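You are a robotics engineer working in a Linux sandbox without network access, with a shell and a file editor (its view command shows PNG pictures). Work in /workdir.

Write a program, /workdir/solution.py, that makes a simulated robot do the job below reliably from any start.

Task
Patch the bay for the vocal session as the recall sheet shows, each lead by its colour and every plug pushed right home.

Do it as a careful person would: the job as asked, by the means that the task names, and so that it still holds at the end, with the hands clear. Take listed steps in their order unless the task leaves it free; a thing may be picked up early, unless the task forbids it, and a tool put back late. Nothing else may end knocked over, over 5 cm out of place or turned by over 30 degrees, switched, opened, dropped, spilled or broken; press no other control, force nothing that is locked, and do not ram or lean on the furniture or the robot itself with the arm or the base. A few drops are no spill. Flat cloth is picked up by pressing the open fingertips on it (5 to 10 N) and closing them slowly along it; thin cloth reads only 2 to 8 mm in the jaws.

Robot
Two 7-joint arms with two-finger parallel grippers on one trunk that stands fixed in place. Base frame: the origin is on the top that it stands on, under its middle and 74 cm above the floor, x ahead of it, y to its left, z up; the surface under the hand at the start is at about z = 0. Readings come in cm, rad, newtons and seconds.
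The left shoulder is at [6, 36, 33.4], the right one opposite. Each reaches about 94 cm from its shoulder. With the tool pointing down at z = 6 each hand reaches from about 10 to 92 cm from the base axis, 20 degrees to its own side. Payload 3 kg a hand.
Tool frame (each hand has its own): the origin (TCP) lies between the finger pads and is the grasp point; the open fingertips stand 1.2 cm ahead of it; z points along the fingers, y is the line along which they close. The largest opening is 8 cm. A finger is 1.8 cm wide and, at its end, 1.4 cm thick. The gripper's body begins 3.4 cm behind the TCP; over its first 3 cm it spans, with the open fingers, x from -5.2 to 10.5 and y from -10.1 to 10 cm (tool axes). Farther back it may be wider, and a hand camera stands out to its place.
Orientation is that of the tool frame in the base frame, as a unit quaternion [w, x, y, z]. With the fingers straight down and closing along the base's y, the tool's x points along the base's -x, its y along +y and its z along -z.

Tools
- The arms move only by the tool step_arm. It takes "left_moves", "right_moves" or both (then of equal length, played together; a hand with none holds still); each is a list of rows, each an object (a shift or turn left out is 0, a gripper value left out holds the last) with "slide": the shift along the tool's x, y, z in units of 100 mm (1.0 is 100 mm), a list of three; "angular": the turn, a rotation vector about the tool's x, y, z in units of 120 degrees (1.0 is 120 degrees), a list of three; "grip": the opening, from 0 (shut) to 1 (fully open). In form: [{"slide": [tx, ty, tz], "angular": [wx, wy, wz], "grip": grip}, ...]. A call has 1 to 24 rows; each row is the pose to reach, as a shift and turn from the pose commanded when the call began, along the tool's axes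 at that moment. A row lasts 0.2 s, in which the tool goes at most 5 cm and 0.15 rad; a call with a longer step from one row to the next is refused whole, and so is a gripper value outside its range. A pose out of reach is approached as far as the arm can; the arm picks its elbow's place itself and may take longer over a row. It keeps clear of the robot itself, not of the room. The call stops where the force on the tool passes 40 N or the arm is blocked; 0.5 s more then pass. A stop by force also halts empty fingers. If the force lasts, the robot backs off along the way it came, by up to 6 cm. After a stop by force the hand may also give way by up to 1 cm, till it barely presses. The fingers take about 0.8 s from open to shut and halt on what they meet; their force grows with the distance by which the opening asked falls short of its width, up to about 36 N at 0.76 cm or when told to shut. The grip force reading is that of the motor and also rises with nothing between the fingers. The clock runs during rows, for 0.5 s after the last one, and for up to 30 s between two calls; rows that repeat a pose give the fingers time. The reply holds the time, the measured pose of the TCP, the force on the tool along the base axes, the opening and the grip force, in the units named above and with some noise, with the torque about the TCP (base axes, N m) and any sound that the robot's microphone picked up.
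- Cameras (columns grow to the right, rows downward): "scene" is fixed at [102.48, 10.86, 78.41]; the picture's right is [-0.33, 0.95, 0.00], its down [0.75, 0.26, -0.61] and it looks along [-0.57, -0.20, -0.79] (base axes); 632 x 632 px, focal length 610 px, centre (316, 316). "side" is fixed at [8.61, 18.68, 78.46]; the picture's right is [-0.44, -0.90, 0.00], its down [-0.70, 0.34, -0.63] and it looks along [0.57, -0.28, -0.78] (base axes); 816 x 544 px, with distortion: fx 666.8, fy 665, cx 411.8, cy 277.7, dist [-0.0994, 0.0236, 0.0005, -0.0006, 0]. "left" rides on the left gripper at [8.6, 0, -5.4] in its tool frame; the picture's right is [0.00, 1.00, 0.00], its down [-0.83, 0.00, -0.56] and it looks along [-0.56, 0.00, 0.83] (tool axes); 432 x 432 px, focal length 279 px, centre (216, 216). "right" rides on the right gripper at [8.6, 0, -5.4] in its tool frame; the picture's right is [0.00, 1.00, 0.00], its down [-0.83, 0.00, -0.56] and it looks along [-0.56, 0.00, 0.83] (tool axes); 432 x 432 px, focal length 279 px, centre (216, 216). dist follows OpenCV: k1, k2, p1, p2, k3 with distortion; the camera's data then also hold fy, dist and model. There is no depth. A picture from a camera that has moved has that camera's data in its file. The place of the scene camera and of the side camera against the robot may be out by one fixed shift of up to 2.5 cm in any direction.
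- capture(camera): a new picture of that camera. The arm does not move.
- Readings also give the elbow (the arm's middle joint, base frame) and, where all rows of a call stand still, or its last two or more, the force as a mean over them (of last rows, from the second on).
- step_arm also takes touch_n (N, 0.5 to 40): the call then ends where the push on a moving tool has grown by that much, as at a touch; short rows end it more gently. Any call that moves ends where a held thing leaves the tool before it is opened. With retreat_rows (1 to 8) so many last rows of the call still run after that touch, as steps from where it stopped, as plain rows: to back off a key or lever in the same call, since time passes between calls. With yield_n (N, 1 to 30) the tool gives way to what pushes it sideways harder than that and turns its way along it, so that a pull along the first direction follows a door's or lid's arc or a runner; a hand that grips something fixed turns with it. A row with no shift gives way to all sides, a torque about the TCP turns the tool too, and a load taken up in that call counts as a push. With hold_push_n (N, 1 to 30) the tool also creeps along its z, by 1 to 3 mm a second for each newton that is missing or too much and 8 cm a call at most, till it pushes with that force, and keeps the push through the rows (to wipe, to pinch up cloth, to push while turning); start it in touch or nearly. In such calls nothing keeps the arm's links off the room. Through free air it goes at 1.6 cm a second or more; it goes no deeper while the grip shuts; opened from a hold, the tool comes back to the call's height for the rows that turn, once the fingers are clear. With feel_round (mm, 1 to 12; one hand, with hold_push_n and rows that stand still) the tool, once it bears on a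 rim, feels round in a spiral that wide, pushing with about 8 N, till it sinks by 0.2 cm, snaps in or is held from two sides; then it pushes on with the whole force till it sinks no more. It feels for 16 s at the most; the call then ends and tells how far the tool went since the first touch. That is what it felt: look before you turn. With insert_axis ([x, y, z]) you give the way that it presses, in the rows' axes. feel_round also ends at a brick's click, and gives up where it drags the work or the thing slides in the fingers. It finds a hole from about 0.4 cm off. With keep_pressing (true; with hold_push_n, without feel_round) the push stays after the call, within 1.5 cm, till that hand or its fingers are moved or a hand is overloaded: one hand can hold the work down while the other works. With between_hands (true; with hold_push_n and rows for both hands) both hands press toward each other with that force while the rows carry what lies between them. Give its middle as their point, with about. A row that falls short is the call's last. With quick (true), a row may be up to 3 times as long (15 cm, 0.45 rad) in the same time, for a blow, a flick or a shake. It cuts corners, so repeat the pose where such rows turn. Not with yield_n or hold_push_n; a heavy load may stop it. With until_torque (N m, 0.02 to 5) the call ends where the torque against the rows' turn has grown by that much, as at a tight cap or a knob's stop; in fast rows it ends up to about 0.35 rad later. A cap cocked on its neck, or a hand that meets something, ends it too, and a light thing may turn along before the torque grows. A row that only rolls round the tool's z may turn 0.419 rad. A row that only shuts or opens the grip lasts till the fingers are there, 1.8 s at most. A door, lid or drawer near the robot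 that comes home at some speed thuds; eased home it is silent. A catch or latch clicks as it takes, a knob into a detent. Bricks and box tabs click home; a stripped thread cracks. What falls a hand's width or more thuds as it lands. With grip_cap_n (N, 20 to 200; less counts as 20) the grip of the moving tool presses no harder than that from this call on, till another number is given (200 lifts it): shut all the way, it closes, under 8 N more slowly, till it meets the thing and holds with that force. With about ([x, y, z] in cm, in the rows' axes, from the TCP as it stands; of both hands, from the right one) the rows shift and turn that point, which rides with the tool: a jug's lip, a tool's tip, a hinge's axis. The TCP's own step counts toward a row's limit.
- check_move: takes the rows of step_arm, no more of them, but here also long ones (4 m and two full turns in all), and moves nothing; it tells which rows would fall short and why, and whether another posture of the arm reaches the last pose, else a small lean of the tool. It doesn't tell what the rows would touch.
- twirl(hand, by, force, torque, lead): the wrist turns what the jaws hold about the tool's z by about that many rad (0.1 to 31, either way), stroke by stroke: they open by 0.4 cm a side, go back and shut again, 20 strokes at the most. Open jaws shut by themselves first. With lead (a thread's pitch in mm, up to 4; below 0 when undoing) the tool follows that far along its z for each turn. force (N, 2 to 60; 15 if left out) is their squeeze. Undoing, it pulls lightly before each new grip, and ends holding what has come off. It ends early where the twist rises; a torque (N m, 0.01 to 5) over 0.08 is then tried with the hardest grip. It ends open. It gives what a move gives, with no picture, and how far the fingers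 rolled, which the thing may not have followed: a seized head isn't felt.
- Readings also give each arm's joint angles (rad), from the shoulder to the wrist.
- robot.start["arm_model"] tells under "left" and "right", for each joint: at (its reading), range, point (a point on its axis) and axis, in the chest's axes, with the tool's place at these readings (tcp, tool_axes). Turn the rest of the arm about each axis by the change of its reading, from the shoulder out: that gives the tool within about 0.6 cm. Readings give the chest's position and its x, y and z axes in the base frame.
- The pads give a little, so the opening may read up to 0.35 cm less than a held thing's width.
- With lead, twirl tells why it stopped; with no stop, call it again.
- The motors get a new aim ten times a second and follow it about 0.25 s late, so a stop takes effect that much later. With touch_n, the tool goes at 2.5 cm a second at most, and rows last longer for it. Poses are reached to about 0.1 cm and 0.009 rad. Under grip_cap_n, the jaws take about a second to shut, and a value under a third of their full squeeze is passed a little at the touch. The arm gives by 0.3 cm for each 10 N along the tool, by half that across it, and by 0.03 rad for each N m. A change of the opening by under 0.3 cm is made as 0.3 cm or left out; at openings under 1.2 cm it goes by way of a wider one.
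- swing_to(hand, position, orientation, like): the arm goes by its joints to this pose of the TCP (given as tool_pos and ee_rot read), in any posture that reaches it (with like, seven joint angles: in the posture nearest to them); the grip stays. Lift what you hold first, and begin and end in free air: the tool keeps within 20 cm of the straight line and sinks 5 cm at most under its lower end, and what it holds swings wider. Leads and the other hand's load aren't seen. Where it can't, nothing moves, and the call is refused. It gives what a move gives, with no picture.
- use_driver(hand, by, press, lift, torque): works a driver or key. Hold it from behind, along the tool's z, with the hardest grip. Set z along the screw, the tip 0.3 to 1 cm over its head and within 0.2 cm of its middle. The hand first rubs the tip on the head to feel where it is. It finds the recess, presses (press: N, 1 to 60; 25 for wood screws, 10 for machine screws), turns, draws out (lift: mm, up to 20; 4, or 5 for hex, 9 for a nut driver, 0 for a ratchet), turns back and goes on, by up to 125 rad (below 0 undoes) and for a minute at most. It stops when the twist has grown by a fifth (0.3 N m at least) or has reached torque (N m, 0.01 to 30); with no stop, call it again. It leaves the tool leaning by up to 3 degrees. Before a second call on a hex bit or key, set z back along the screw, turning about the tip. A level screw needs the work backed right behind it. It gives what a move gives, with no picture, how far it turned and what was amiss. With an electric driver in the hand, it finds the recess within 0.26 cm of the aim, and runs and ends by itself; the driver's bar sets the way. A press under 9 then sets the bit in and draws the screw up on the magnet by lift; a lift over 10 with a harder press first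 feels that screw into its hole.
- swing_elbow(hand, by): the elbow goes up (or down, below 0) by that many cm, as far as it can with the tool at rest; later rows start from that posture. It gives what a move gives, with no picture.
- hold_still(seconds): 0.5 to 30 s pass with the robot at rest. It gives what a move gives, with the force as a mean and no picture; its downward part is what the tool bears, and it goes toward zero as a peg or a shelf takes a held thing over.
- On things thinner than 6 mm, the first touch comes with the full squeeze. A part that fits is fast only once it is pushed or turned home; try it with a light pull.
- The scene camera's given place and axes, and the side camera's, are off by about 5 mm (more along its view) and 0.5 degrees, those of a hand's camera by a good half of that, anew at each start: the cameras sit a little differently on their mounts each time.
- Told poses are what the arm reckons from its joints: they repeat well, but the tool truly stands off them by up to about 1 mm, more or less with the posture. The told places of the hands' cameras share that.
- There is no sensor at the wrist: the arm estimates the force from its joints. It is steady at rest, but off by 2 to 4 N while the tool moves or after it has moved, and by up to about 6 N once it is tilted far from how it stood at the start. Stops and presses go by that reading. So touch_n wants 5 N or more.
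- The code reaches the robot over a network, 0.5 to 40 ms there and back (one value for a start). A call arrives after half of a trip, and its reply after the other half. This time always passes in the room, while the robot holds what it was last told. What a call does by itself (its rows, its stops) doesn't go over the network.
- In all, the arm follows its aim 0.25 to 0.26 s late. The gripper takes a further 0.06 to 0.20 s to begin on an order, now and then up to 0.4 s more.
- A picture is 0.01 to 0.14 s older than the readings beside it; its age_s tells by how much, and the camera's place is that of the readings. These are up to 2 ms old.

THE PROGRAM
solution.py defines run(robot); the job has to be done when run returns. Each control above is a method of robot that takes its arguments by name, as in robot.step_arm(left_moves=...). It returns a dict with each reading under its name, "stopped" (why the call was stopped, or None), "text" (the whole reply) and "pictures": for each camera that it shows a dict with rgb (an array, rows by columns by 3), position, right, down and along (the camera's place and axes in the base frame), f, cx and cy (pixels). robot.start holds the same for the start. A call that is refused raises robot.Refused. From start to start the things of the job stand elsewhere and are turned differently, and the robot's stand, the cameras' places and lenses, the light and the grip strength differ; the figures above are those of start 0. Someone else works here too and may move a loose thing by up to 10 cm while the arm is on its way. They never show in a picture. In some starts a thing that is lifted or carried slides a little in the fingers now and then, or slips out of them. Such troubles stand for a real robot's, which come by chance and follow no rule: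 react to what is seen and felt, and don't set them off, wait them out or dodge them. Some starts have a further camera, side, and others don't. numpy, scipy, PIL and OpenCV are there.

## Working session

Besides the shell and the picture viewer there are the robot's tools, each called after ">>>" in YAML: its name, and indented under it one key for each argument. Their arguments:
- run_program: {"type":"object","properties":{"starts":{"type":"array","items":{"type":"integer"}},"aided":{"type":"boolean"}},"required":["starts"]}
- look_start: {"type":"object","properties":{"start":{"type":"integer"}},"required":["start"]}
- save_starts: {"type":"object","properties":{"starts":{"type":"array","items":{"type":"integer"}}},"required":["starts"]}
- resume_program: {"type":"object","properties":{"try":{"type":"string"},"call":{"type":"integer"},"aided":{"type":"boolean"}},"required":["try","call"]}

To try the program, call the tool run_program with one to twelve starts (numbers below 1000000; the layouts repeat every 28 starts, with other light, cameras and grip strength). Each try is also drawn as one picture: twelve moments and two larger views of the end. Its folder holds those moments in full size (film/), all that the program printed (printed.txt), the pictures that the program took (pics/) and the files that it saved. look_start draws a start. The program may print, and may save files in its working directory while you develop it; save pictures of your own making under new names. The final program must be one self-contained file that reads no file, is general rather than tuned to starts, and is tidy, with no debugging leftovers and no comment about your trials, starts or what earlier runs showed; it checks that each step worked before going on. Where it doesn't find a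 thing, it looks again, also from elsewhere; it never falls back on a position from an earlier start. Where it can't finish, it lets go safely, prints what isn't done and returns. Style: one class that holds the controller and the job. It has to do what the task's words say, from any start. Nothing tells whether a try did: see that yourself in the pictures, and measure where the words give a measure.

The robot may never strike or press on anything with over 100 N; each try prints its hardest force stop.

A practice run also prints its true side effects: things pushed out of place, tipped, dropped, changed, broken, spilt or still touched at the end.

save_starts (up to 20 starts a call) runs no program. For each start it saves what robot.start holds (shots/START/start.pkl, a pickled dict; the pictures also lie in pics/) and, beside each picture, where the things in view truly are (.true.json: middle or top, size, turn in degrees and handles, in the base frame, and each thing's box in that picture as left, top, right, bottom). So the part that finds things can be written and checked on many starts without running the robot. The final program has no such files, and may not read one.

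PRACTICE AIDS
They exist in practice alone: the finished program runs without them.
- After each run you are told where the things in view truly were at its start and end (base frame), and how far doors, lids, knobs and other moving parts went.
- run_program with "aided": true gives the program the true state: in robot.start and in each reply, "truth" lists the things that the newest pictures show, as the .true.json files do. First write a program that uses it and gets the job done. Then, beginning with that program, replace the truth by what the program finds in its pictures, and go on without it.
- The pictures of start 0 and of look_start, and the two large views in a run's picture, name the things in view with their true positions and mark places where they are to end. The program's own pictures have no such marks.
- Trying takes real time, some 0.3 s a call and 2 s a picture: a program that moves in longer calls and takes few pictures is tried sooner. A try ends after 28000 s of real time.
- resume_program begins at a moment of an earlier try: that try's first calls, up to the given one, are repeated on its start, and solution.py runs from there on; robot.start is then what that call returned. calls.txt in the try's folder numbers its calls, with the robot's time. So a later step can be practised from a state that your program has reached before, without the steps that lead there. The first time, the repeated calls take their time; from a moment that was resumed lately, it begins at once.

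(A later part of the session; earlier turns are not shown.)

```bash
cd /workdir/dev; ls; wc -l src/*; cat src/00_head.py src/10_motion.py
```

```text
a1.py
b2.py
base.py
build.sh
dbg.py
e1.py
e2.py
e3.py
e4.py
e5.py
e6.py
e7.py
e8.py
e9.py
ed.py
h1.py
kin.py
m.py
mk.sh
mont.py
off.py
p1.py
sol.py
src
t1.py
t2.py
t3.py
t4.py
u.py
v.py
w1.py
  235 src/00_head.py
  209 src/10_motion.py
  221 src/20_look.py
  165 src/30_plugs.py
  115 src/40_plan.py
  151 src/50_hands.py
   91 src/90_tail.py
 1187 total
"""Patches a jack bay as its recall sheet shows.

Lengths are in cm. A pose is a 4x4 matrix. A plug is a 2x3 array: its shoulder (where
the metal shaft meets the barrel) and its axis (from the tip toward the cable).
A socket is (row, column); a heading is in degrees from the bay's front.
"""
import itertools
from types import SimpleNamespace

import cv2
import numpy as np
from numpy.linalg import inv, norm
from scipy.optimize import least_squares
from scipy.spatial.transform import Rotation

HANDS = ("left", "right")
X, Y, Z = np.eye(3)

# The leads: hue (degrees) and its tolerance for each colour, and the plug's profile.
HUES = {"red": (0, 12), "orange": (24, 11), "yellow": (49, 13), "green": (135, 35),
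        "purple": (272, 28), "white": None}
SHAFT, BARREL, RELIEF = 3.0, 2.8, 1.0
SHAFT_R, BARREL_R = 0.315, 0.69
NUT = 0.15  # height of a plug's shoulder over the bay when it is home
HOME = 0.25  # a plug that seems to stand out of its socket by more is pushed again
OPEN = 2.0  # the fingers' opening round a plug
STEEP = 28  # the least slant of the hand to a plug; only a socket holds the plug against it

# Balls along a plug and its cable: place, radius and how much it matters not to touch them.
PLUG_BALLS = np.array([[-2.6, -1.7, -0.8, 0.5, 1.4, 2.3, 3.4, 4.5, 6, 8, 11, 14],
                       [SHAFT_R] * 3 + [BARREL_R] * 3 + [0.42] + [0.25] * 5,
                       [4, 4, 4, 8, 8, 8, 12, 4, 2, 1, 0.6, 0.3]])

# The bay: its frame lies amid the sockets' mouths, with y toward the lettered row.
REAR, FRONT = 0, 1
SOCKETS = np.array([[[(3.5 - column) * 3.1, (row - 0.5) * 4.2, 0] for column in range(8)]
                    for row in (REAR, FRONT)])
BAY_HEIGHT = 5.0
BAY_BOX = np.array([[-13.4, -5.5, -10], [13.4, 5.5, 0]])
CABLE_BOX = np.array([[-16, -8, -10], [17, 8, 17]])  # where the patched cables arch

# The sheet: its frame lies mid lower edge, with x to the reader's right and y up the page.
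DOTS = np.array([[[(column - 3.5) * 4.457, height, 0] for column in range(8)]
                 for height in (21.25, 15.2)])
SHEET_SLOPE = 60
SHEET_BOX = np.array([[-22, 0, -15], [22, 31.5, 0.8]])

# What the arms keep out of: the mast between them and all beyond the work area.
ROOM_BOXES = np.array([[[-10, -5, 0], [9, 6, 120]], [[-99, -99, 0], [150, -62, 150]],
                       [[100, -99, 0], [150, 15, 35]]])
PARK_PLACE = np.array([32, 44, 45])  # of the left hand; the right one parks opposite
PARK_BOX = np.array([[-25, 28, 36], [39, 60, 90]])

# The hand as boxes in the tool frame; the finger is the one on +y, shut.
FINGER_BOXES = np.array([[[-0.9, 0, -0.8], [0.9, 1.4, 1.2]], [[-1, 0.3, -1.7], [1, 2.0, -0.8]],
                         [[-1, 0.8, -3.4], [1, 2.6, -1.7]]])
BODY_BOXES = np.array([[[-2.2, -10.1, -7], [2.2, 10.1, -3.4]], [[-3, -10.1, -11], [3, 10.1, -7]],
                       [[-5.2, -1.8, -8.3], [-2, 1.8, -4.7]], [[7.4, -1.6, -6.3], [10.2, 1.6, -4.9]],
                       [[7.4, -1.6, -8.8], [11.3, 1.6, -6.3]], [[2, -1, -10], [8, 1, -7.5]],
                       [[-4.6, -4.6, -22], [4.6, 4.6, -11]]])


def unit(v):
    return v / (norm(v, axis=-1, keepdims=True) + 1e-12)


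def pose(position=(0, 0, 0), axes=np.eye(3)):
    result = np.eye(4)
    result[:3, :3], result[:3, 3] = axes, position
    return result


def turn(axis, degrees):
    return pose(axes=Rotation.from_rotvec(axis * np.radians(degrees)).as_matrix())


def frame(position, z, x):
    """The pose with this z axis, and its x axis as near to the given one as can be."""
    y = unit(np.cross(z, x))
    return pose(position, np.stack([np.cross(y, unit(z)), y, unit(z)], axis=1))


def transform(poses, points):
    """Points moved by one pose, or a list of points moved by each of many poses."""
    if poses.ndim == 2:
        return points @ poses[:3, :3].T + poses[:3, 3]
    return points @ poses[:, :3, :3].transpose(0, 2, 1) + poses[:, None, :3, 3]


def moved(by, plug):
    return np.array([transform(by, plug[0]), by[:3, :3] @ plug[1]])


def middle(plug):
    """The middle of a plug's barrel."""
    return plug[0] + BARREL / 2 * plug[1]


def rotation_vector(poses):
    return Rotation.from_matrix(poses[..., :3, :3]).as_rotvec()


def lattice(*axes):
    return np.stack(np.meshgrid(*axes, indexing="ij"), axis=-1).reshape(-1, len(axes))


def ramp(value, low, high):
    return np.clip((value - low) / (high - low), 0, 1)


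def box_gap(points, box):
    """Distance of points from a box; below zero inside it."""
    out = np.maximum(box[0] - points, points - box[1])
    return norm(np.maximum(out, 0), axis=-1) + np.minimum(out.max(axis=-1), 0)


def hand_boxes(opening):
    finger = FINGER_BOXES + opening / 2 * Y
    return np.concatenate([finger, np.sort(finger * [1, -1, 1], axis=1), BODY_BOXES])


def box_points(box, spacing):
    return lattice(*(np.linspace(low, high, 3 + int((high - low) / spacing)) for low, high in box.T))


def camera_pose(picture):
    return frame(picture["position"], np.array(picture["along"]), np.array(picture["right"]))


def project(view, points):
    local = transform(inv(view.camera), points)
    return view.focal * local[..., :2] / np.maximum(local[..., 2:], 1e-3) + view.centre


def sample(image, pixels):
    """The image's values at these pixels; zero outside it."""
    flat = np.clip(pixels.reshape(-1, 2), -9, 9999).astype(np.float32)
    padded = np.pad(flat, ((0, -len(flat) % 1024), (0, 0))).reshape(-1, 1024, 2)
    values = cv2.remap(image.astype(np.float32, copy=False), padded, None, cv2.INTER_LINEAR)
    return values.reshape(-1, *image.shape[2:])[:len(flat)].reshape(pixels.shape[:-1] + image.shape[2:])


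def blur(image, sigma):
    return cv2.GaussianBlur(image.astype(np.float32), (0, 0), sigma)


def disc(radius):
    return cv2.getStructuringElement(cv2.MORPH_ELLIPSE, (2 * int(radius) + 1,) * 2)


def pixels_per_cm(view, point):
    return view.focal[0] / max(transform(inv(view.camera), point)[2], 8)


def against_ground(view, scale):
    """The log ratio of each pixel's colours to those of its surroundings."""
    ground = cv2.medianBlur(view.raw, 2 * int(3 * scale) + 1) + np.float32(10)
    return np.log((blur(view.raw, 0.7) + 10) / ground)


def colour_map(view, colour, scale):
    """How much each pixel looks like a lead of this colour (0 to 1), at scale pixels per cm."""
    hue, saturation, value = cv2.split(cv2.cvtColor(blur(view.rgb, 0.7), cv2.COLOR_RGB2HSV))
    if HUES[colour]:
        centre, tolerance = HUES[colour]
        off = abs((hue - centre + 180) % 360 - 180) / tolerance
        return ramp(off, 1.15, 0.75) * ramp(saturation, 0.22, 0.48) * ramp(value, 0.05, 0.12)
    ratio = against_ground(view, scale)
    light = ratio.mean(axis=2) + 3 * np.clip(blur(ratio[..., 0] - ratio[..., 2], 1), 0, 0.05)
    peak = np.clip(cv2.dilate(light, disc(0.3 * scale)), 0.33, 0.8)
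    burnt_out = ramp(view.raw.min(axis=2), 215, 240)
    return ramp(light / peak, 0.2, 0.6) * np.maximum(ramp(saturation, 0.32, 0.22), burnt_out)


def outline_table():
    """Samples of a plug's outline: along, sideways, end (0 on a side), is metal."""
    rows = [(-SHAFT + SHAFT_R, 0, -1, 1)] * 4
    for side in (-1, 1):
        rows += [(t, side * SHAFT_R, 0, 1) for t in np.linspace(-2.4, -0.4, 6)]
        rows += [(t, side * BARREL_R, 0, 0) for t in np.linspace(0.25, BARREL - 0.25, 8)]
        rows += [(BARREL + t, side * (0.45 - 0.13 * t), 0, 0) for t in (0.45, 0.65, 0.85)]
        rows += [(0, side * a, -1, 0) for a in (0.1, 0.25, 0.4, 0.52)]
        rows += [(BARREL, side * a, 1, 0) for a in (0.52, 0.58)]
    return np.array(rows).T


ALONG, SIDEWAYS, END, METAL = outline_table()


def outline(plugs, eye):
    """Points on each plug's outline as seen from the eye, and their outward normals."""
    shoulder, axis = plugs[:, None, 0], plugs[:, None, 1]
    spine = shoulder + ALONG[:, None] * axis
    sight = unit(spine - eye)
    slant = (sight * axis).sum(axis=-1, keepdims=True)
    across = unit(np.cross(axis, shoulder - eye))
    normals = np.where(END[:, None] == 0, np.sign(SIDEWAYS)[:, None] * across,
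                       END[:, None] * unit(axis - slant * sight))
    rim = -END * (1 - METAL) * np.sqrt(np.maximum(BARREL_R ** 2 - SIDEWAYS ** 2, 0))
    points = (spine + SIDEWAYS[:, None] * across + np.sign(slant) * rim[:, None] * np.cross(across, axis)
              + (SHAFT_R * METAL * abs(END))[:, None] * normals)
    return points, normals


def grip(slant):
    """The tool's pose in the frame of a plug (z to its tip) that the pads hold at this slant."""
    angle = np.radians(slant)
    offset = 1.2 * np.sin(angle) + 0.9 * abs(np.cos(angle)) - BARREL_R - 0.08
    return pose([offset, 0, -np.interp(slant, [30, 45, 90], [2.35, 2.15, 1.5])]) @ turn(Y, -slant)


class PatchJob:
    """The controller of both arms and the job.

    A step that goes wrong raises RuntimeError; a move for which there is no way raises
    LookupError, with nothing moved.
    """

    def __init__(self, robot):
        self.robot = robot
        self.readings = dict(robot.start)
        self.random = np.random.default_rng(0)
        self.arms = {hand: self.arm_model(hand) for hand in HANDS}
        self.aim = {hand: self.tool(hand) for hand in HANDS}
        self.grey = {name: np.full(3, 128.0) for name in robot.start["pictures"]}
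        self.correction = {name: np.eye(4) for name in robot.start["pictures"]}
        self.mount = {hand: inv(self.tool(hand)) @ camera_pose(robot.start["pictures"][hand]) for hand in HANDS}
        self.parked = set()
        self.bay = None
        self.bay_for = {}  # the bay's pose as each arm reckons it
        self.sheet = None
        self.patch = {}  # colour: (rear socket, front socket)
        self.proud = {}  # socket: how far its plug stands out of it
        self.loose = {colour: [] for colour in HUES}  # plugs last seen out of the sockets

    # ---------------------------------------------------------------- kinematics

    def arm_model(self, hand):
        model = self.robot.start["arm_model"][hand]
        chest = pose(self.readings["chest position"], np.transpose(self.readings["chest axes"]))
        low, high = np.transpose(model["range"])
        return SimpleNamespace(at=np.array(model["at"]), low=low, high=high,
                               points=transform(chest, np.array(model["point"])),
                               axes=unit(np.array(model["axis"]) @ chest[:3, :3].T),
                               tool=chest @ pose(model["tcp"], np.transpose(model["tool_axes"])))

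    def forward(self, hand, angles):
        """Tool poses, joint places and joint axes for rows of joint angles."""
        arm = self.arms[hand]
        link = np.tile(np.eye(4), (len(angles), 1, 1))
        step = link.copy()
        places, axes = [], []
        for point, axis, change in zip(arm.points, arm.axes, (angles - arm.at).T):
            places.append(link[:, :3, :3] @ point + link[:, :3, 3])
            axes.append(link[:, :3, :3] @ axis)
            step[:, :3, :3] = Rotation.from_rotvec(change[:, None] * axis).as_matrix()
            step[:, :3, 3] = point - step[:, :3, :3] @ point
            link = link @ step
        return link @ arm.tool, np.stack(places, axis=1), np.stack(axes, axis=1)

    def postures(self, hand, tools, seeds=None):
        """Joint angles for each tool pose and how awkward they are (inf: out of reach)."""
        arm = self.arms[hand]
        centre, half = (arm.low + arm.high) / 2, (arm.high - arm.low) / 2
        angles = np.zeros((len(tools), 7)) + (arm.at if seeds is None else seeds)
        for k in range(45):
            now, places, axes = self.forward(hand, angles)
            error = np.hstack([(tools - now)[:, :3, 3] / 30, rotation_vector(tools @ inv(now))])
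            jacobian = np.concatenate([np.cross(axes, now[:, None, :3, 3] - places) / 30, axes], axis=2)
            used = (angles - centre) / half
            ease = -0.1 * (used + 6 * used ** 5) * (10 <= k < 37)
            wanted = error - np.einsum("nj,nji->ni", ease, jacobian)
            gram = jacobian.transpose(0, 2, 1) @ jacobian + 2e-3 * np.eye(6)
            change = ease + (jacobian @ np.linalg.solve(gram, wanted[..., None]))[..., 0]
            angles += change / np.maximum(abs(change).max(axis=1, keepdims=True) / 0.5, 1)
            if seeds is None and k < 10:
                angles[:, :6] = np.clip(angles, arm.low, arm.high)[:, :6]
                angles[:, 6] = (angles[:, 6] - centre[6] + np.pi) % (2 * np.pi) + centre[6] - np.pi
            else:
                angles = np.clip(angles, arm.low, arm.high)
        margin = (half - abs(angles - centre)).min(axis=1)
        length = norm(arm.points[3] - arm.points[0]) + norm(arm.points[5] - arm.points[3])
        slack = length - norm(places[:, 5] - places[:, 0], axis=1)
        gap = self.arm_gap(hand, places)
        cost = 3 * (ramp(margin, 0.7, 0) ** 2 + ramp(slack, 7, 0) ** 2 + ramp(gap, 5, 0) ** 2)
        usable = (norm(error, axis=1) < 3e-3) & (margin > 0.08) & (slack > 1.2) & (gap > 0.5)
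        return angles, np.where(usable, cost, np.inf)

    # ---------------------------------------------------------------- clearances

    def room_gap(self, points, bay_box=BAY_BOX):
        """Distance of points from the table, the bay, the sheet and the rest of the room."""
        gaps = [points[..., 2]] + [box_gap(points, box) for box in ROOM_BOXES]
        for place, box in ((self.bay, bay_box), (self.sheet, SHEET_BOX)):
            if place is not None:
                gaps.append(box_gap(transform(inv(place), points), box))
        return np.min(gaps, axis=0)

    def hand_gap(self, tools, opening, bay_box=BAY_BOX):
        points = np.concatenate([box_points(box, 3) for box in hand_boxes(opening)])
        return self.room_gap(transform(tools, points), bay_box).min(axis=1)

    def arm_gap(self, hand, places):
        """Clearance of an arm's links from the room and from where the other arm parks."""
        ends = places[:, [2, 3, 5, 6]]
        links = np.concatenate([ends[:, :-1] + t * np.diff(ends, axis=1) for t in np.linspace(0, 1, 6)], axis=1)
        other = box_gap(links * [1, -1 if hand == "left" else 1, 1], PARK_BOX)
        return np.minimum(self.room_gap(links), other).min(axis=1) - 7

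    def crowding(self, tools, opening, own):
        """How much the hand at each pose presses on plugs other than its own, and on their cables."""
        plugs = [self.seated_plug(socket) for socket in self.proud] + sum(self.loose.values(), [])
        along, radius, weight = PLUG_BALLS
        cost = np.zeros(len(tools))
        for plug in plugs:
            if norm(middle(plug) - middle(own)) > 1.2:
                balls = transform(inv(tools), plug[0] + along[:, None] * plug[1])
                gaps = np.min([box_gap(balls, box) for box in hand_boxes(opening)], axis=0) - radius
                cost += ramp(gaps, 0.5, -0.5) ** 2 @ weight
        return cost

    # ---------------------------------------------------------------- motion

    def call(self, control, **arguments):
        """Uses a control of the robot and tells why it stopped early, if it did."""
        try:
            reply = getattr(self.robot, control)(**arguments)
        except self.robot.Refused as refusal:
            raise LookupError(f"{control} was refused: {refusal}") from None
        self.readings.update(reply)
        return reply["stopped"]

    def tool(self, hand):
        w, x, y, z = self.readings[hand + "_ee_rot"]
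        return pose(self.readings[hand + "_tool_pos"], Rotation.from_quat([x, y, z, w]).as_matrix())

    def joints(self, hand):
        return np.array(self.readings[hand + "_joint angles"])

    def opening(self, hand):
        return self.readings[hand + "_gripper_width"]

    def move(self, hand, *goals, opening=None, pace=3.5, **options):
        """Moves the tool straight through the goals and tells why it stopped early, if it did."""
        path, last = [], self.aim[hand]
        for goal in goals:
            change = inv(last) @ goal
            spin = rotation_vector(change)
            steps = 1 + int(max(norm(change[:3, 3]) / pace, norm(spin) / min(pace / 12, 0.14)))
            path += [last @ pose(t * change[:3, 3], Rotation.from_rotvec(t * spin).as_matrix())
                     for t in np.arange(1, steps + 1) / steps]
            last = goal
        self.parked.discard(hand)
        for first in range(0, len(path), 24):
            part = np.array(path[first:first + 24])
            rows = [{"slide": (change[:3, 3] / 10).tolist(),
                     "angular": (np.degrees(rotation_vector(change)) / 120).tolist(),
                     **({} if opening is None else {"grip": opening / 8})}
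                    for change in inv(self.aim[hand]) @ part]
            stopped = self.call("step_arm", **{hand + "_moves": rows}, **options)
            if not stopped and norm((self.tool(hand) - part[-1])[:3, 3]) > 2:
                stopped = "the arm fell short"
            self.aim[hand] = self.tool(hand) if stopped or "hold_push_n" in options else part[-1]
            if stopped:
                return stopped
        return None

    def move_freely(self, hand, *goals, **options):
        stopped = self.move(hand, *goals, **options)
        if stopped:
            raise RuntimeError(stopped)

    def shifted(self, hand, by):
        return pose(by) @ self.aim[hand]

    def set_fingers(self, hand, opening):
        self.move(hand, self.aim[hand], opening=opening)

    def way_gaps(self, hand, start, end):
        """Clearances along the way from one posture to another, the cables' arches included."""
        tools, places, _ = self.forward(hand, np.linspace(start, end, 16))
        hand_gap = self.hand_gap(tools, 8, CABLE_BOX if self.proud else BAY_BOX)
        return np.minimum(np.minimum(hand_gap, self.arm_gap(hand, places) + 2), 4)

    def route(self, hand, goal):
        """The postures to swing through so as to reach the goal posture through free air."""
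        def free(gaps):
            return (gaps > np.linspace(gaps[0], gaps[-1], len(gaps)) - 1).all()

        start = self.joints(hand)
        if free(self.way_gaps(hand, start, goal)):
            return [goal]
        seeds = start + self.random.random((80, 1)) * (goal - start)
        shifts = self.random.uniform([-15, -5, 0], [10, 20, 30], (80, 3))
        tools = np.array([pose(by) for by in shifts]) @ self.forward(hand, seeds)[0]
        vias, costs = self.postures(hand, tools, seeds)
        costs += abs(vias - start).sum(axis=1) + abs(vias - goal).sum(axis=1)
        for via in vias[np.argsort(costs)[:np.isfinite(costs).sum()]]:
            there = self.way_gaps(hand, start, via)
            if there[-1] > 3 and free(there) and free(self.way_gaps(hand, via, goal)):
                return [via, goal]
        raise LookupError("no free way for the arm")

    def swing(self, hand, postures, splits=2):
        """Goes by the joints from posture to posture; a leg that is refused is split in two."""
        for angles in postures:
            tool = self.forward(hand, angles[None])[0][0]
            x, y, z, w = Rotation.from_matrix(tool[:3, :3]).as_quat().tolist()
            try:
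                stopped = self.call("swing_to", hand=hand, position=tool[:3, 3].tolist(),
                                    orientation=[w, x, y, z], like=angles.tolist())
            except LookupError:
                if not splits:
                    raise
                self.swing(hand, [(self.joints(hand) + angles) / 2, angles], splits - 1)
                continue
            self.parked.discard(hand)
            self.aim[hand] = self.tool(hand) if stopped else frame(tool[:3, 3], tool[:3, 2], tool[:3, 0])
            if stopped:
                raise RuntimeError(stopped)

    def park(self, hand):
        """Takes the hand out of the way, high in front of its own shoulder."""
        if hand not in self.parked:
            tool = frame(PARK_PLACE * [1, 1 if hand == "left" else -1, 1], -Z, -X)
            self.swing(hand, self.route(hand, self.postures(hand, tool[None])[0][0]))
            self.parked.add(hand)

    def travel(self, hand, goal):
        """Takes an empty hand to a posture, with the other hand out of the way."""
        self.park(HANDS[hand == "left"])
        self.swing(hand, self.route(hand, goal))

    def glide(self, hand, goal):
        """Takes a loaded hand to a posture, with the tool's place close to a straight line."""
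        seeds = np.linspace(self.joints(hand), goal, 7)
        tools = self.forward(hand, seeds)[0]
        line = np.linspace(tools[0, :3, 3], tools[-1, :3, 3], len(tools))
        bulge = norm(tools[:, :3, 3] - line, axis=1).max()
        tools[:, :3, 3] = line
        angles, cost = self.postures(hand, tools, seeds)
        stops = [2, 4] if bulge > 6 else [3] if bulge > 2 else []
        self.swing(hand, [angles[stop] for stop in stops if np.isfinite(cost[stop])] + [goal])
```

```bash
cd /workdir/dev; cat src/40_plan.py src/50_hands.py src/90_tail.py
```

```text
    # ---------------------------------------------------------------- planning

    def out(self, colour):
        """How many of a lead's plugs are out of the sockets."""
        return sum(socket not in self.proud for socket in self.patch[colour])

    def tethered(self, colour, socket):
        """Whether the lead's other plug is in its socket."""
        return any(other in self.proud for other in self.patch[colour] if other != socket)

    def seat_pose(self, hand, held, socket, heading, proud=0):
        """The tool's pose that stands the held plug in a socket, with the hand on this side."""
        upright = frame(self.socket_place(socket, hand) + proud * Z, -Z, self.direction(heading))
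        return upright @ inv(frame(held[0], -held[1], X - Z))

    def lead_in(self, tethered, heading):
        """The way to just over a socket, as shifts from where the tool ends up.

        A free lead comes in low from the front, so that its other plug ends up leaning on
        the bay. A tethered plug comes down on the hand's side, to nudge other cables aside.
        """
        if tethered:
            return [5 * self.direction(heading) + 16 * Z, 2.5 * self.direction(heading) + 7.3 * Z, (SHAFT + 1.2) * Z]
        return [12 * self.direction(0) + (SHAFT + 1.2) * Z, (SHAFT + 1.2) * Z]

    def choose_seat(self, colour, hand, held, socket):
        """The best side for the hand at a socket, and the posture from which to come in.

        Where the hand cannot go all the way down as it holds the plug, the seat is staged:
        the plug goes in half way and is then taken more steeply.
        """
        def in_the_way(tools):
            return (self.crowding(tools, 1.6, self.seated_plug(socket))
                    + np.where(self.hand_gap(tools, OPEN) > 0.3, 0, np.inf))

        tethered = self.tethered(colour, socket)
        headings = np.arange(-150, 151, 10) if tethered else np.arange(-40, 41, 5)
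        tools = np.array([self.seat_pose(hand, held, socket, heading) for heading in headings])
        steep = tools @ frame(held[0], -held[1], X - Z) @ grip(STEEP)
        starts = np.array([pose(self.lead_in(tethered, heading)[0]) for heading in headings]) @ tools
        angles, cost = self.postures(hand, tools)
        angles, start_cost = self.postures(hand, starts, angles)
        direct, staged = in_the_way(tools), 2 + np.maximum(in_the_way(pose(1.1 * Z) @ tools), in_the_way(steep))
        cost += start_cost / 2 + np.minimum(direct, staged) + abs(headings) / (80 if tethered else 12)
        best = cost.argmin()
        return SimpleNamespace(cost=cost[best], heading=headings[best], staged=staged[best] < direct[best],
                               angles=angles[best])

    def grasps(self, hand, plug, hold, opening=OPEN):
        """The ways for a hand to take a plug with this hold, from all round it."""
        upright = plug[1, 2] > 0.7
        natural = frame(plug[0], -plug[1], self.direction(0) if upright else Z)
        rolls = np.arange(-180, 180, 7.5)
        frames = np.array([natural @ turn(Z, roll) for roll in rolls])
        clear = self.hand_gap(frames @ hold, opening) > -0.3
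        if not clear.any():
            return []
        rolls, frames = rolls[clear], frames[clear]
        tools = frames @ hold
        backs = unit(frames[:, :3, 0] + (2 if self.over_bay(plug) and upright else 0.2) * plug[1])
        starts = np.array([pose(9 * back) for back in backs]) @ tools
        angles, cost = self.postures(hand, tools)
        angles, start_cost = self.postures(hand, starts, angles)
        crowding = self.crowding(tools, opening, plug)
        cost += start_cost / 2 + crowding + abs(rolls) / (6 if not upright else 60 if self.over_bay(plug) else 20)
        cost += np.where(self.hand_gap(starts, opening) > 1, 0, np.inf)
        return [SimpleNamespace(cost=cost[k], crowding=crowding[k], hand=hand, plug=plug, hold=hold,
                                opening=opening, side=frames[k, :3, 0], back=backs[k], angles=angles[k])
                for k in np.flatnonzero(np.isfinite(cost))]

    def over_bay(self, plug):
        x, y, _ = transform(inv(self.bay), middle(plug))
        return abs(x) < BAY_BOX[1, 0] and y < BAY_BOX[1, 1]

    def hang_cost(self, colour, grasp, socket):
        """A free lead's other plug should come to hang before the bay, toward its own socket."""
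        others = [plug for plug in self.loose[colour] if plug is not grasp.plug]
        if not others or self.tethered(colour, socket):
            return 0
        hang = np.sign((middle(others[0]) - grasp.plug[0]) @ np.cross(grasp.side, grasp.plug[1]))
        toward = sum(SOCKETS[end][0] - SOCKETS[socket][0] for end in self.patch[colour])
        return 5 * (hang * toward < 0) + 8 * ramp(abs(SOCKETS[socket][0] + 5.5 * hang), 9, 14)

    def choose_grasp(self, colour, plugs, socket=None):
        """The best way to take one of these plugs: for a socket, or just to lay it elsewhere."""
        if socket is None:
            holds = [(pose(out * X) @ grip(slant), abs(slant - 90) / 20 + 10 * out)
                     for slant in (45, 70, 90, 110) for out in (0, 0.35)]
        elif socket in self.proud:
            holds = [(grip(STEEP), 0), (grip(42), 0)]
        else:
            holds = [(grip(44), 0), (grip(51), 2)]
        options = []
        for hand, (hold, dislike) in itertools.product(self.bay_for, holds):
            grasps = [grasp for plug in plugs for grasp in self.grasps(hand, plug, hold)
                      if grasp.crowding < (25 if socket in self.proud else 11)]
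            if grasps and socket:
                dislike += self.choose_seat(colour, hand, moved(inv(hold), [0 * Z, -Z]), socket).cost
            for grasp in grasps:
                grasp.cost += dislike + (hand in self.parked) + (self.hang_cost(colour, grasp, socket) if socket else 0)
            options += [grasp for grasp in grasps if grasp.cost < 60]
        return min(options, key=lambda grasp: grasp.cost, default=None)

    def choose_spot(self, grasp):
        """The tool pose that lays a plug where there is room and a hand can take it for the bay."""
        spots = np.array([frame(transform(self.bay, np.array([x, y, BARREL_R - BAY_HEIGHT])), -self.direction(yaw), Z)
                          for x, y, yaw in lattice(np.arange(-24, 25, 2), [10, 13, 16], [-20, 0, 20])])
        cost = np.min([self.postures(hand, spots @ grip(44))[1] for hand in self.bay_for], axis=0)
        cost += 2 * self.crowding(spots @ grip(44), 3.5, grasp.plug) + self.postures(grasp.hand, spots @ grasp.hold)[1]
        cost += norm(spots[:, :3, 3] - grasp.plug[0], axis=1) / 6 + norm(spots[:, :3, 2] + self.direction(0), axis=1)
        for plug in sum(self.loose.values(), []):
            for along in PLUG_BALLS[0]:
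                cost += 3 * ramp(norm(spots[:, :3, 3] - plug[0] - along * plug[1], axis=1), 4, 1)
        return spots[cost.argmin()] @ grasp.hold

    # ---------------------------------------------------------------- handling plugs

    def holds_plug(self, hand):
        return 0.95 < self.opening(hand) < 1.6

    def check_hold(self, hand):
        if not self.holds_plug(hand):
            raise RuntimeError("no plug is in the fingers")

    def reach(self, colour, grasp):
        """Puts the open fingers round a plug and tells where it is in the tool frame."""
        def tool_for(plug, back):
            return frame(plug[0] + back * grasp.back, -plug[1], grasp.side) @ grasp.hold

        hand = grasp.hand
        self.set_fingers(hand, 2.6)
        self.travel(hand, grasp.angles)
        self.move_freely(hand, tool_for(grasp.plug, 3), pace=1.5)
        plug = self.confirm(colour, hand, grasp.plug, grasp.side)
        self.set_fingers(hand, grasp.opening)
        self.move(hand, tool_for(plug, 2.5), tool_for(plug, 0), tool_for(plug, 0), pace=1, touch_n=18)
        return moved(inv(self.tool(hand)), plug)

    def pick(self, colour, grasp):
        """Takes a plug by its barrel and tells how it sits in the tool frame."""
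        held = self.reach(colour, grasp) * [1, 0, 1]
        if norm(transform(grasp.hold, held[0])) > 0.6:
            raise RuntimeError("the fingers met something on the way to the plug")
        self.set_fingers(grasp.hand, 0)
        self.check_hold(grasp.hand)
        self.loose[colour] = []
        return np.array([held[0], unit(held[1])])

    def lift(self, grasp, tethered):
        """Lifts a plug: a tethered one over the cables, a free one out in front of the bay."""
        hand, front = grasp.hand, self.direction(0)
        _, y, z = transform(inv(self.bay), self.aim[hand][:3, 3])
        if tethered:
            way = [6 * Z + 2 * front * (not self.over_bay(grasp.plug)), (18.5 - z) * Z]
        else:
            rise = ((31 if self.over_bay(grasp.plug) else 7.5) - z) * Z
            way = [4 * Z, rise, rise + max(14 - y, 0) * front]
        self.move_freely(hand, *(self.shifted(hand, by) for by in way), pace=2)

    def carry(self, colour, hand, held, socket):
        """Brings the held plug over a socket; tells how it sits then, and how it is to go in."""
        seat = self.choose_seat(colour, hand, held, socket)
        if not np.isfinite(seat.cost):
            raise RuntimeError("the plug cannot be set in as it is held")
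        self.glide(hand, seat.angles)
        held = self.held_plug(colour, hand, held)
        seated = self.seat_pose(hand, held, socket, seat.heading)
        way = self.lead_in(self.tethered(colour, socket), seat.heading)
        self.move_freely(hand, *(pose(by) @ seated for by in way), pace=1.5)
        return self.held_plug(colour, hand, held), seat

    def push(self, hand, force, feel):
        """Feels round for the socket and pushes down; tells whether the plug snapped home."""
        self.move(hand, *[self.aim[hand]] * 4, hold_push_n=force, feel_round=feel,
                  insert_axis=(-self.aim[hand][2, :3]).tolist())
        self.check_hold(hand)
        return "snap" in self.readings["text"]

    def in_socket(self, hand, held, socket):
        """The held plug as it must sit if its shaft is in the socket, and how far it stands out."""
        shoulder, axis = moved(self.tool(hand), held)
        place = self.socket_place(socket, hand)
        pads = shoulder + 2 * axis
        axis = unit(pads - place)
        return moved(inv(self.tool(hand)), [pads - 2 * axis, axis]), norm(pads - place) - 2

    def insert(self, colour, hand, held, socket, seat):
        """Feels the plug into the socket and pushes it home."""
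        for feel in (7, 10, 12):
            self.move(hand, *(self.seat_pose(hand, held, socket, seat.heading, SHAFT + gap) for gap in (0.8, 0.15)),
                      pace=0.5, touch_n=15)
            snapped = self.push(hand, 9 if seat.staged else 27, feel)
            if snapped or self.in_socket(hand, held, socket)[1] < SHAFT - 0.6:
                return self.drive_home(hand, held, socket, seat, snapped)
            self.move_freely(hand, self.seat_pose(hand, held, socket, seat.heading, SHAFT + 1.5), pace=0.5)
            held = self.held_plug(colour, hand, held)
        raise RuntimeError("the plug did not find its socket")

    def drive_home(self, hand, held, socket, seat, snapped):
        """Straightens a plug that has entered its socket, or takes it anew, and pushes on."""
        staged, sank = seat.staged, SHAFT
        held, proud = self.in_socket(hand, held, socket)
        for attempt in range(5):
            self.proud[socket] = max(proud, 2 * HOME)
            if proud < HOME and (snapped or sank < 0.1):
                self.proud[socket] = 0
                return
            if proud < 1.7 or attempt == 2:
                held, staged, proud = moved(inv(grip(STEEP)), [0 * Z, -Z]), False, max(proud, 0)
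                self.set_fingers(hand, OPEN)
                self.move(hand, self.seat_pose(hand, held, socket, seat.heading, proud), pace=0.5, touch_n=20)
                self.set_fingers(hand, 0)
                self.check_hold(hand)
                held = moved(inv(self.tool(hand)), [self.socket_place(socket, hand) + proud * Z, Z])
            else:
                self.move(hand, self.seat_pose(hand, held, socket, seat.heading, proud), pace=0.3, touch_n=15)
            snapped = self.push(hand, 12 if staged else 27, 3) or snapped
            before, (held, proud) = proud, self.in_socket(hand, held, socket)
            sank = before - proud
        raise RuntimeError("the plug would not go home")

    def release(self, hand, socket):
        """Lets go of a plug in its socket and draws the hand out from among the cables."""
        self.set_fingers(hand, OPEN)
        away = unit(self.aim[hand][:3, 0] * [1, 1, 0])
        way = [12 * away + 5.5 * Z] if socket[0] == FRONT else [2 * away + 4 * Z, 5 * away + 11 * Z, 5 * away + 20 * Z]
        self.move_freely(hand, *(self.shifted(hand, by) for by in way), pace=1.5)

    def relay(self, colour, grasp):
        """Lays a lead where a hand can take it for the bay."""
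        hand = grasp.hand
        held = self.pick(colour, grasp)
        self.lift(grasp, False)
        lying = self.choose_spot(grasp)
        angles = self.postures(hand, lying[None])[0]
        self.glide(hand, self.postures(hand, (pose(11 * Z) @ lying)[None], angles)[0][0])
        self.move_freely(hand, pose(4 * Z) @ lying, pace=2)
        self.move(hand, pose(0.2 * Z) @ lying, touch_n=15)
        self.set_fingers(hand, OPEN)
        self.move_freely(hand, self.shifted(hand, 12 * Z), pace=2)
        self.loose[colour] = [moved(lying, held)]

    def make_room(self, colour, plugs):
        """Pushes aside what lies against a plug, by spreading the fingers at its shaft or its cable."""
        options = [grasp for hand, plug, along in itertools.product(self.bay_for, plugs, (3, -3))
                   for grasp in self.grasps(hand, plug, pose([0.2, 0, along]) @ grip(90), 1.3)]
        if not options:
            raise RuntimeError("no hand can take its plug")
        grasp = min(options, key=lambda grasp: grasp.cost + self.random.uniform(0, 2))
        self.reach(colour, grasp)
        self.set_fingers(grasp.hand, 6)
        self.move_freely(grasp.hand, self.shifted(grasp.hand, 12 * Z), pace=2)

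    def recover(self):
        """Sets down what is held, lets go and takes the working hand gently back into free air."""
        for hand in set(HANDS) - self.parked:
            self.aim[hand] = self.tool(hand)
            if self.holds_plug(hand) and not self.over_bay([self.aim[hand][:3, 3], 0 * Z]):
                self.move(hand, self.shifted(hand, (2 - self.aim[hand][2, 3]) * Z), pace=0.5, touch_n=12)
            self.set_fingers(hand, max(self.opening(hand), OPEN))
            away = unit(-self.aim[hand][:3, 2] * [1, 1, 0])
            for way in (unit(Z + 0.4 * away), Z, unit(Z - 0.5 * away), unit(Z + 2 * away)):
                rise = np.clip(26 - self.aim[hand][2, 3], 4, 20)
                if not self.move(hand, self.shifted(hand, rise * way), pace=0.5, touch_n=20):
                    break

    # ---------------------------------------------------------------- the job

    def prepare(self):
        for hand in HANDS:
            self.move_freely(hand, self.shifted(hand, max(0, 40 - self.aim[hand][2, 3]) * Z), opening=8)
        for hand in HANDS:
            self.park(hand)
        for name in sorted(set(self.grey) - set(HANDS)):
            self.call("capture", camera=name)
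            self.bay = self.spot_bay([self.as_view(name, self.readings["pictures"][name])])
            if self.bay is not None:
                break
        self.sheet = self.bay @ pose([0, -6, -BAY_HEIGHT]) @ turn(Z, 180) @ turn(X, SHEET_SLOPE)
        self.calibrate("left")
        self.read_sheet()
        self.calibrate("right")

    def locate(self, colour):
        """Finds a lead's loose plugs: where they should be, else anywhere."""
        anchors = [self.socket_place(socket) for socket in self.patch[colour] if socket in self.proud]
        if anchors:
            x = np.mean([SOCKETS[socket][0] for socket in self.patch[colour]])
            return (self.find(colour, transform(self.bay, np.array([x, 7, -1])), 12, 9)
                    or self.find(colour, transform(self.bay, np.array([x, -2, 1])), 16, 10))
        for _ in range(2):
            if self.loose[colour] and self.find(colour, middle(self.loose[colour][0]), 9, 2):
                return self.loose[colour]
            self.survey([colour])
        raise RuntimeError("the lead was not found")

    def reseat(self, colour, socket):
        """Pushes home a plug that stands out of its socket."""
        grasp = self.choose_grasp(colour, [self.seated_plug(socket)], socket)
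        if grasp is None:
            raise RuntimeError("no hand can push its plug home")
        held = self.pick(colour, grasp)
        x, y, _ = grasp.side @ self.bay[:3, :3]
        seat = SimpleNamespace(heading=np.degrees(np.arctan2(-x, y)), staged=False)
        self.drive_home(grasp.hand, held, socket, seat, self.push(grasp.hand, 27, 3))
        self.release(grasp.hand, socket)

    def advance(self, colour):
        """Takes the next step that a lead needs."""
        rear, front = self.patch[colour]
        for socket in (front, rear):
            if self.proud.get(socket, 0) > HOME:
                return self.reseat(colour, socket)
        socket, other = (rear, front) if front in self.proud else (front, rear)
        plugs = self.locate(colour)
        grasp = self.choose_grasp(colour, plugs, socket)
        afresh = grasp is None and other in self.proud
        if afresh:  # the loose plug is out of reach: draw the lead out by the other one
            socket, grasp = front, self.choose_grasp(colour, [self.seated_plug(other)], other)
        if grasp is None:
            grasp = self.choose_grasp(colour, plugs)
            return self.relay(colour, grasp) if grasp else self.make_room(colour, plugs)
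        held = self.pick(colour, grasp)
        if afresh:
            del self.proud[other]
        self.lift(grasp, self.tethered(colour, socket))
        held, seat = self.carry(colour, grasp.hand, held, socket)
        self.insert(colour, grasp.hand, held, socket, seat)
        self.release(grasp.hand, socket)

    def unfinished(self):
        """The leads still to do, from the most crowded spot outward: the hand leans on the free side."""
        columns = np.array([[socket[1] for socket in ends] for ends in self.patch.values()])
        centre = max(columns[:, REAR], key=lambda column: np.exp(-(columns[:, REAR] - column) ** 2 / 4).sum())
        order = [list(self.patch)[k] for k in np.argsort(abs(columns - centre) @ [2, 1], kind="stable")]
        return [colour for colour in order if any(self.proud.get(socket, SHAFT) > HOME for socket in self.patch[colour])]

    def work(self):
        self.prepare()
        self.survey(list(self.patch))
        steps = dict.fromkeys(self.patch, 0)
        while self.unfinished():
            colour = min(self.unfinished(), key=lambda colour: steps[colour] // 5)
            steps[colour] += 1
            if sum(steps.values()) > 17:
                break
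            try:
                self.advance(colour)
                if not self.out(colour):
                    self.inspect()
            except (RuntimeError, LookupError):
                self.recover()
                self.inspect()


def run(robot):
    PatchJob(robot).work()
```

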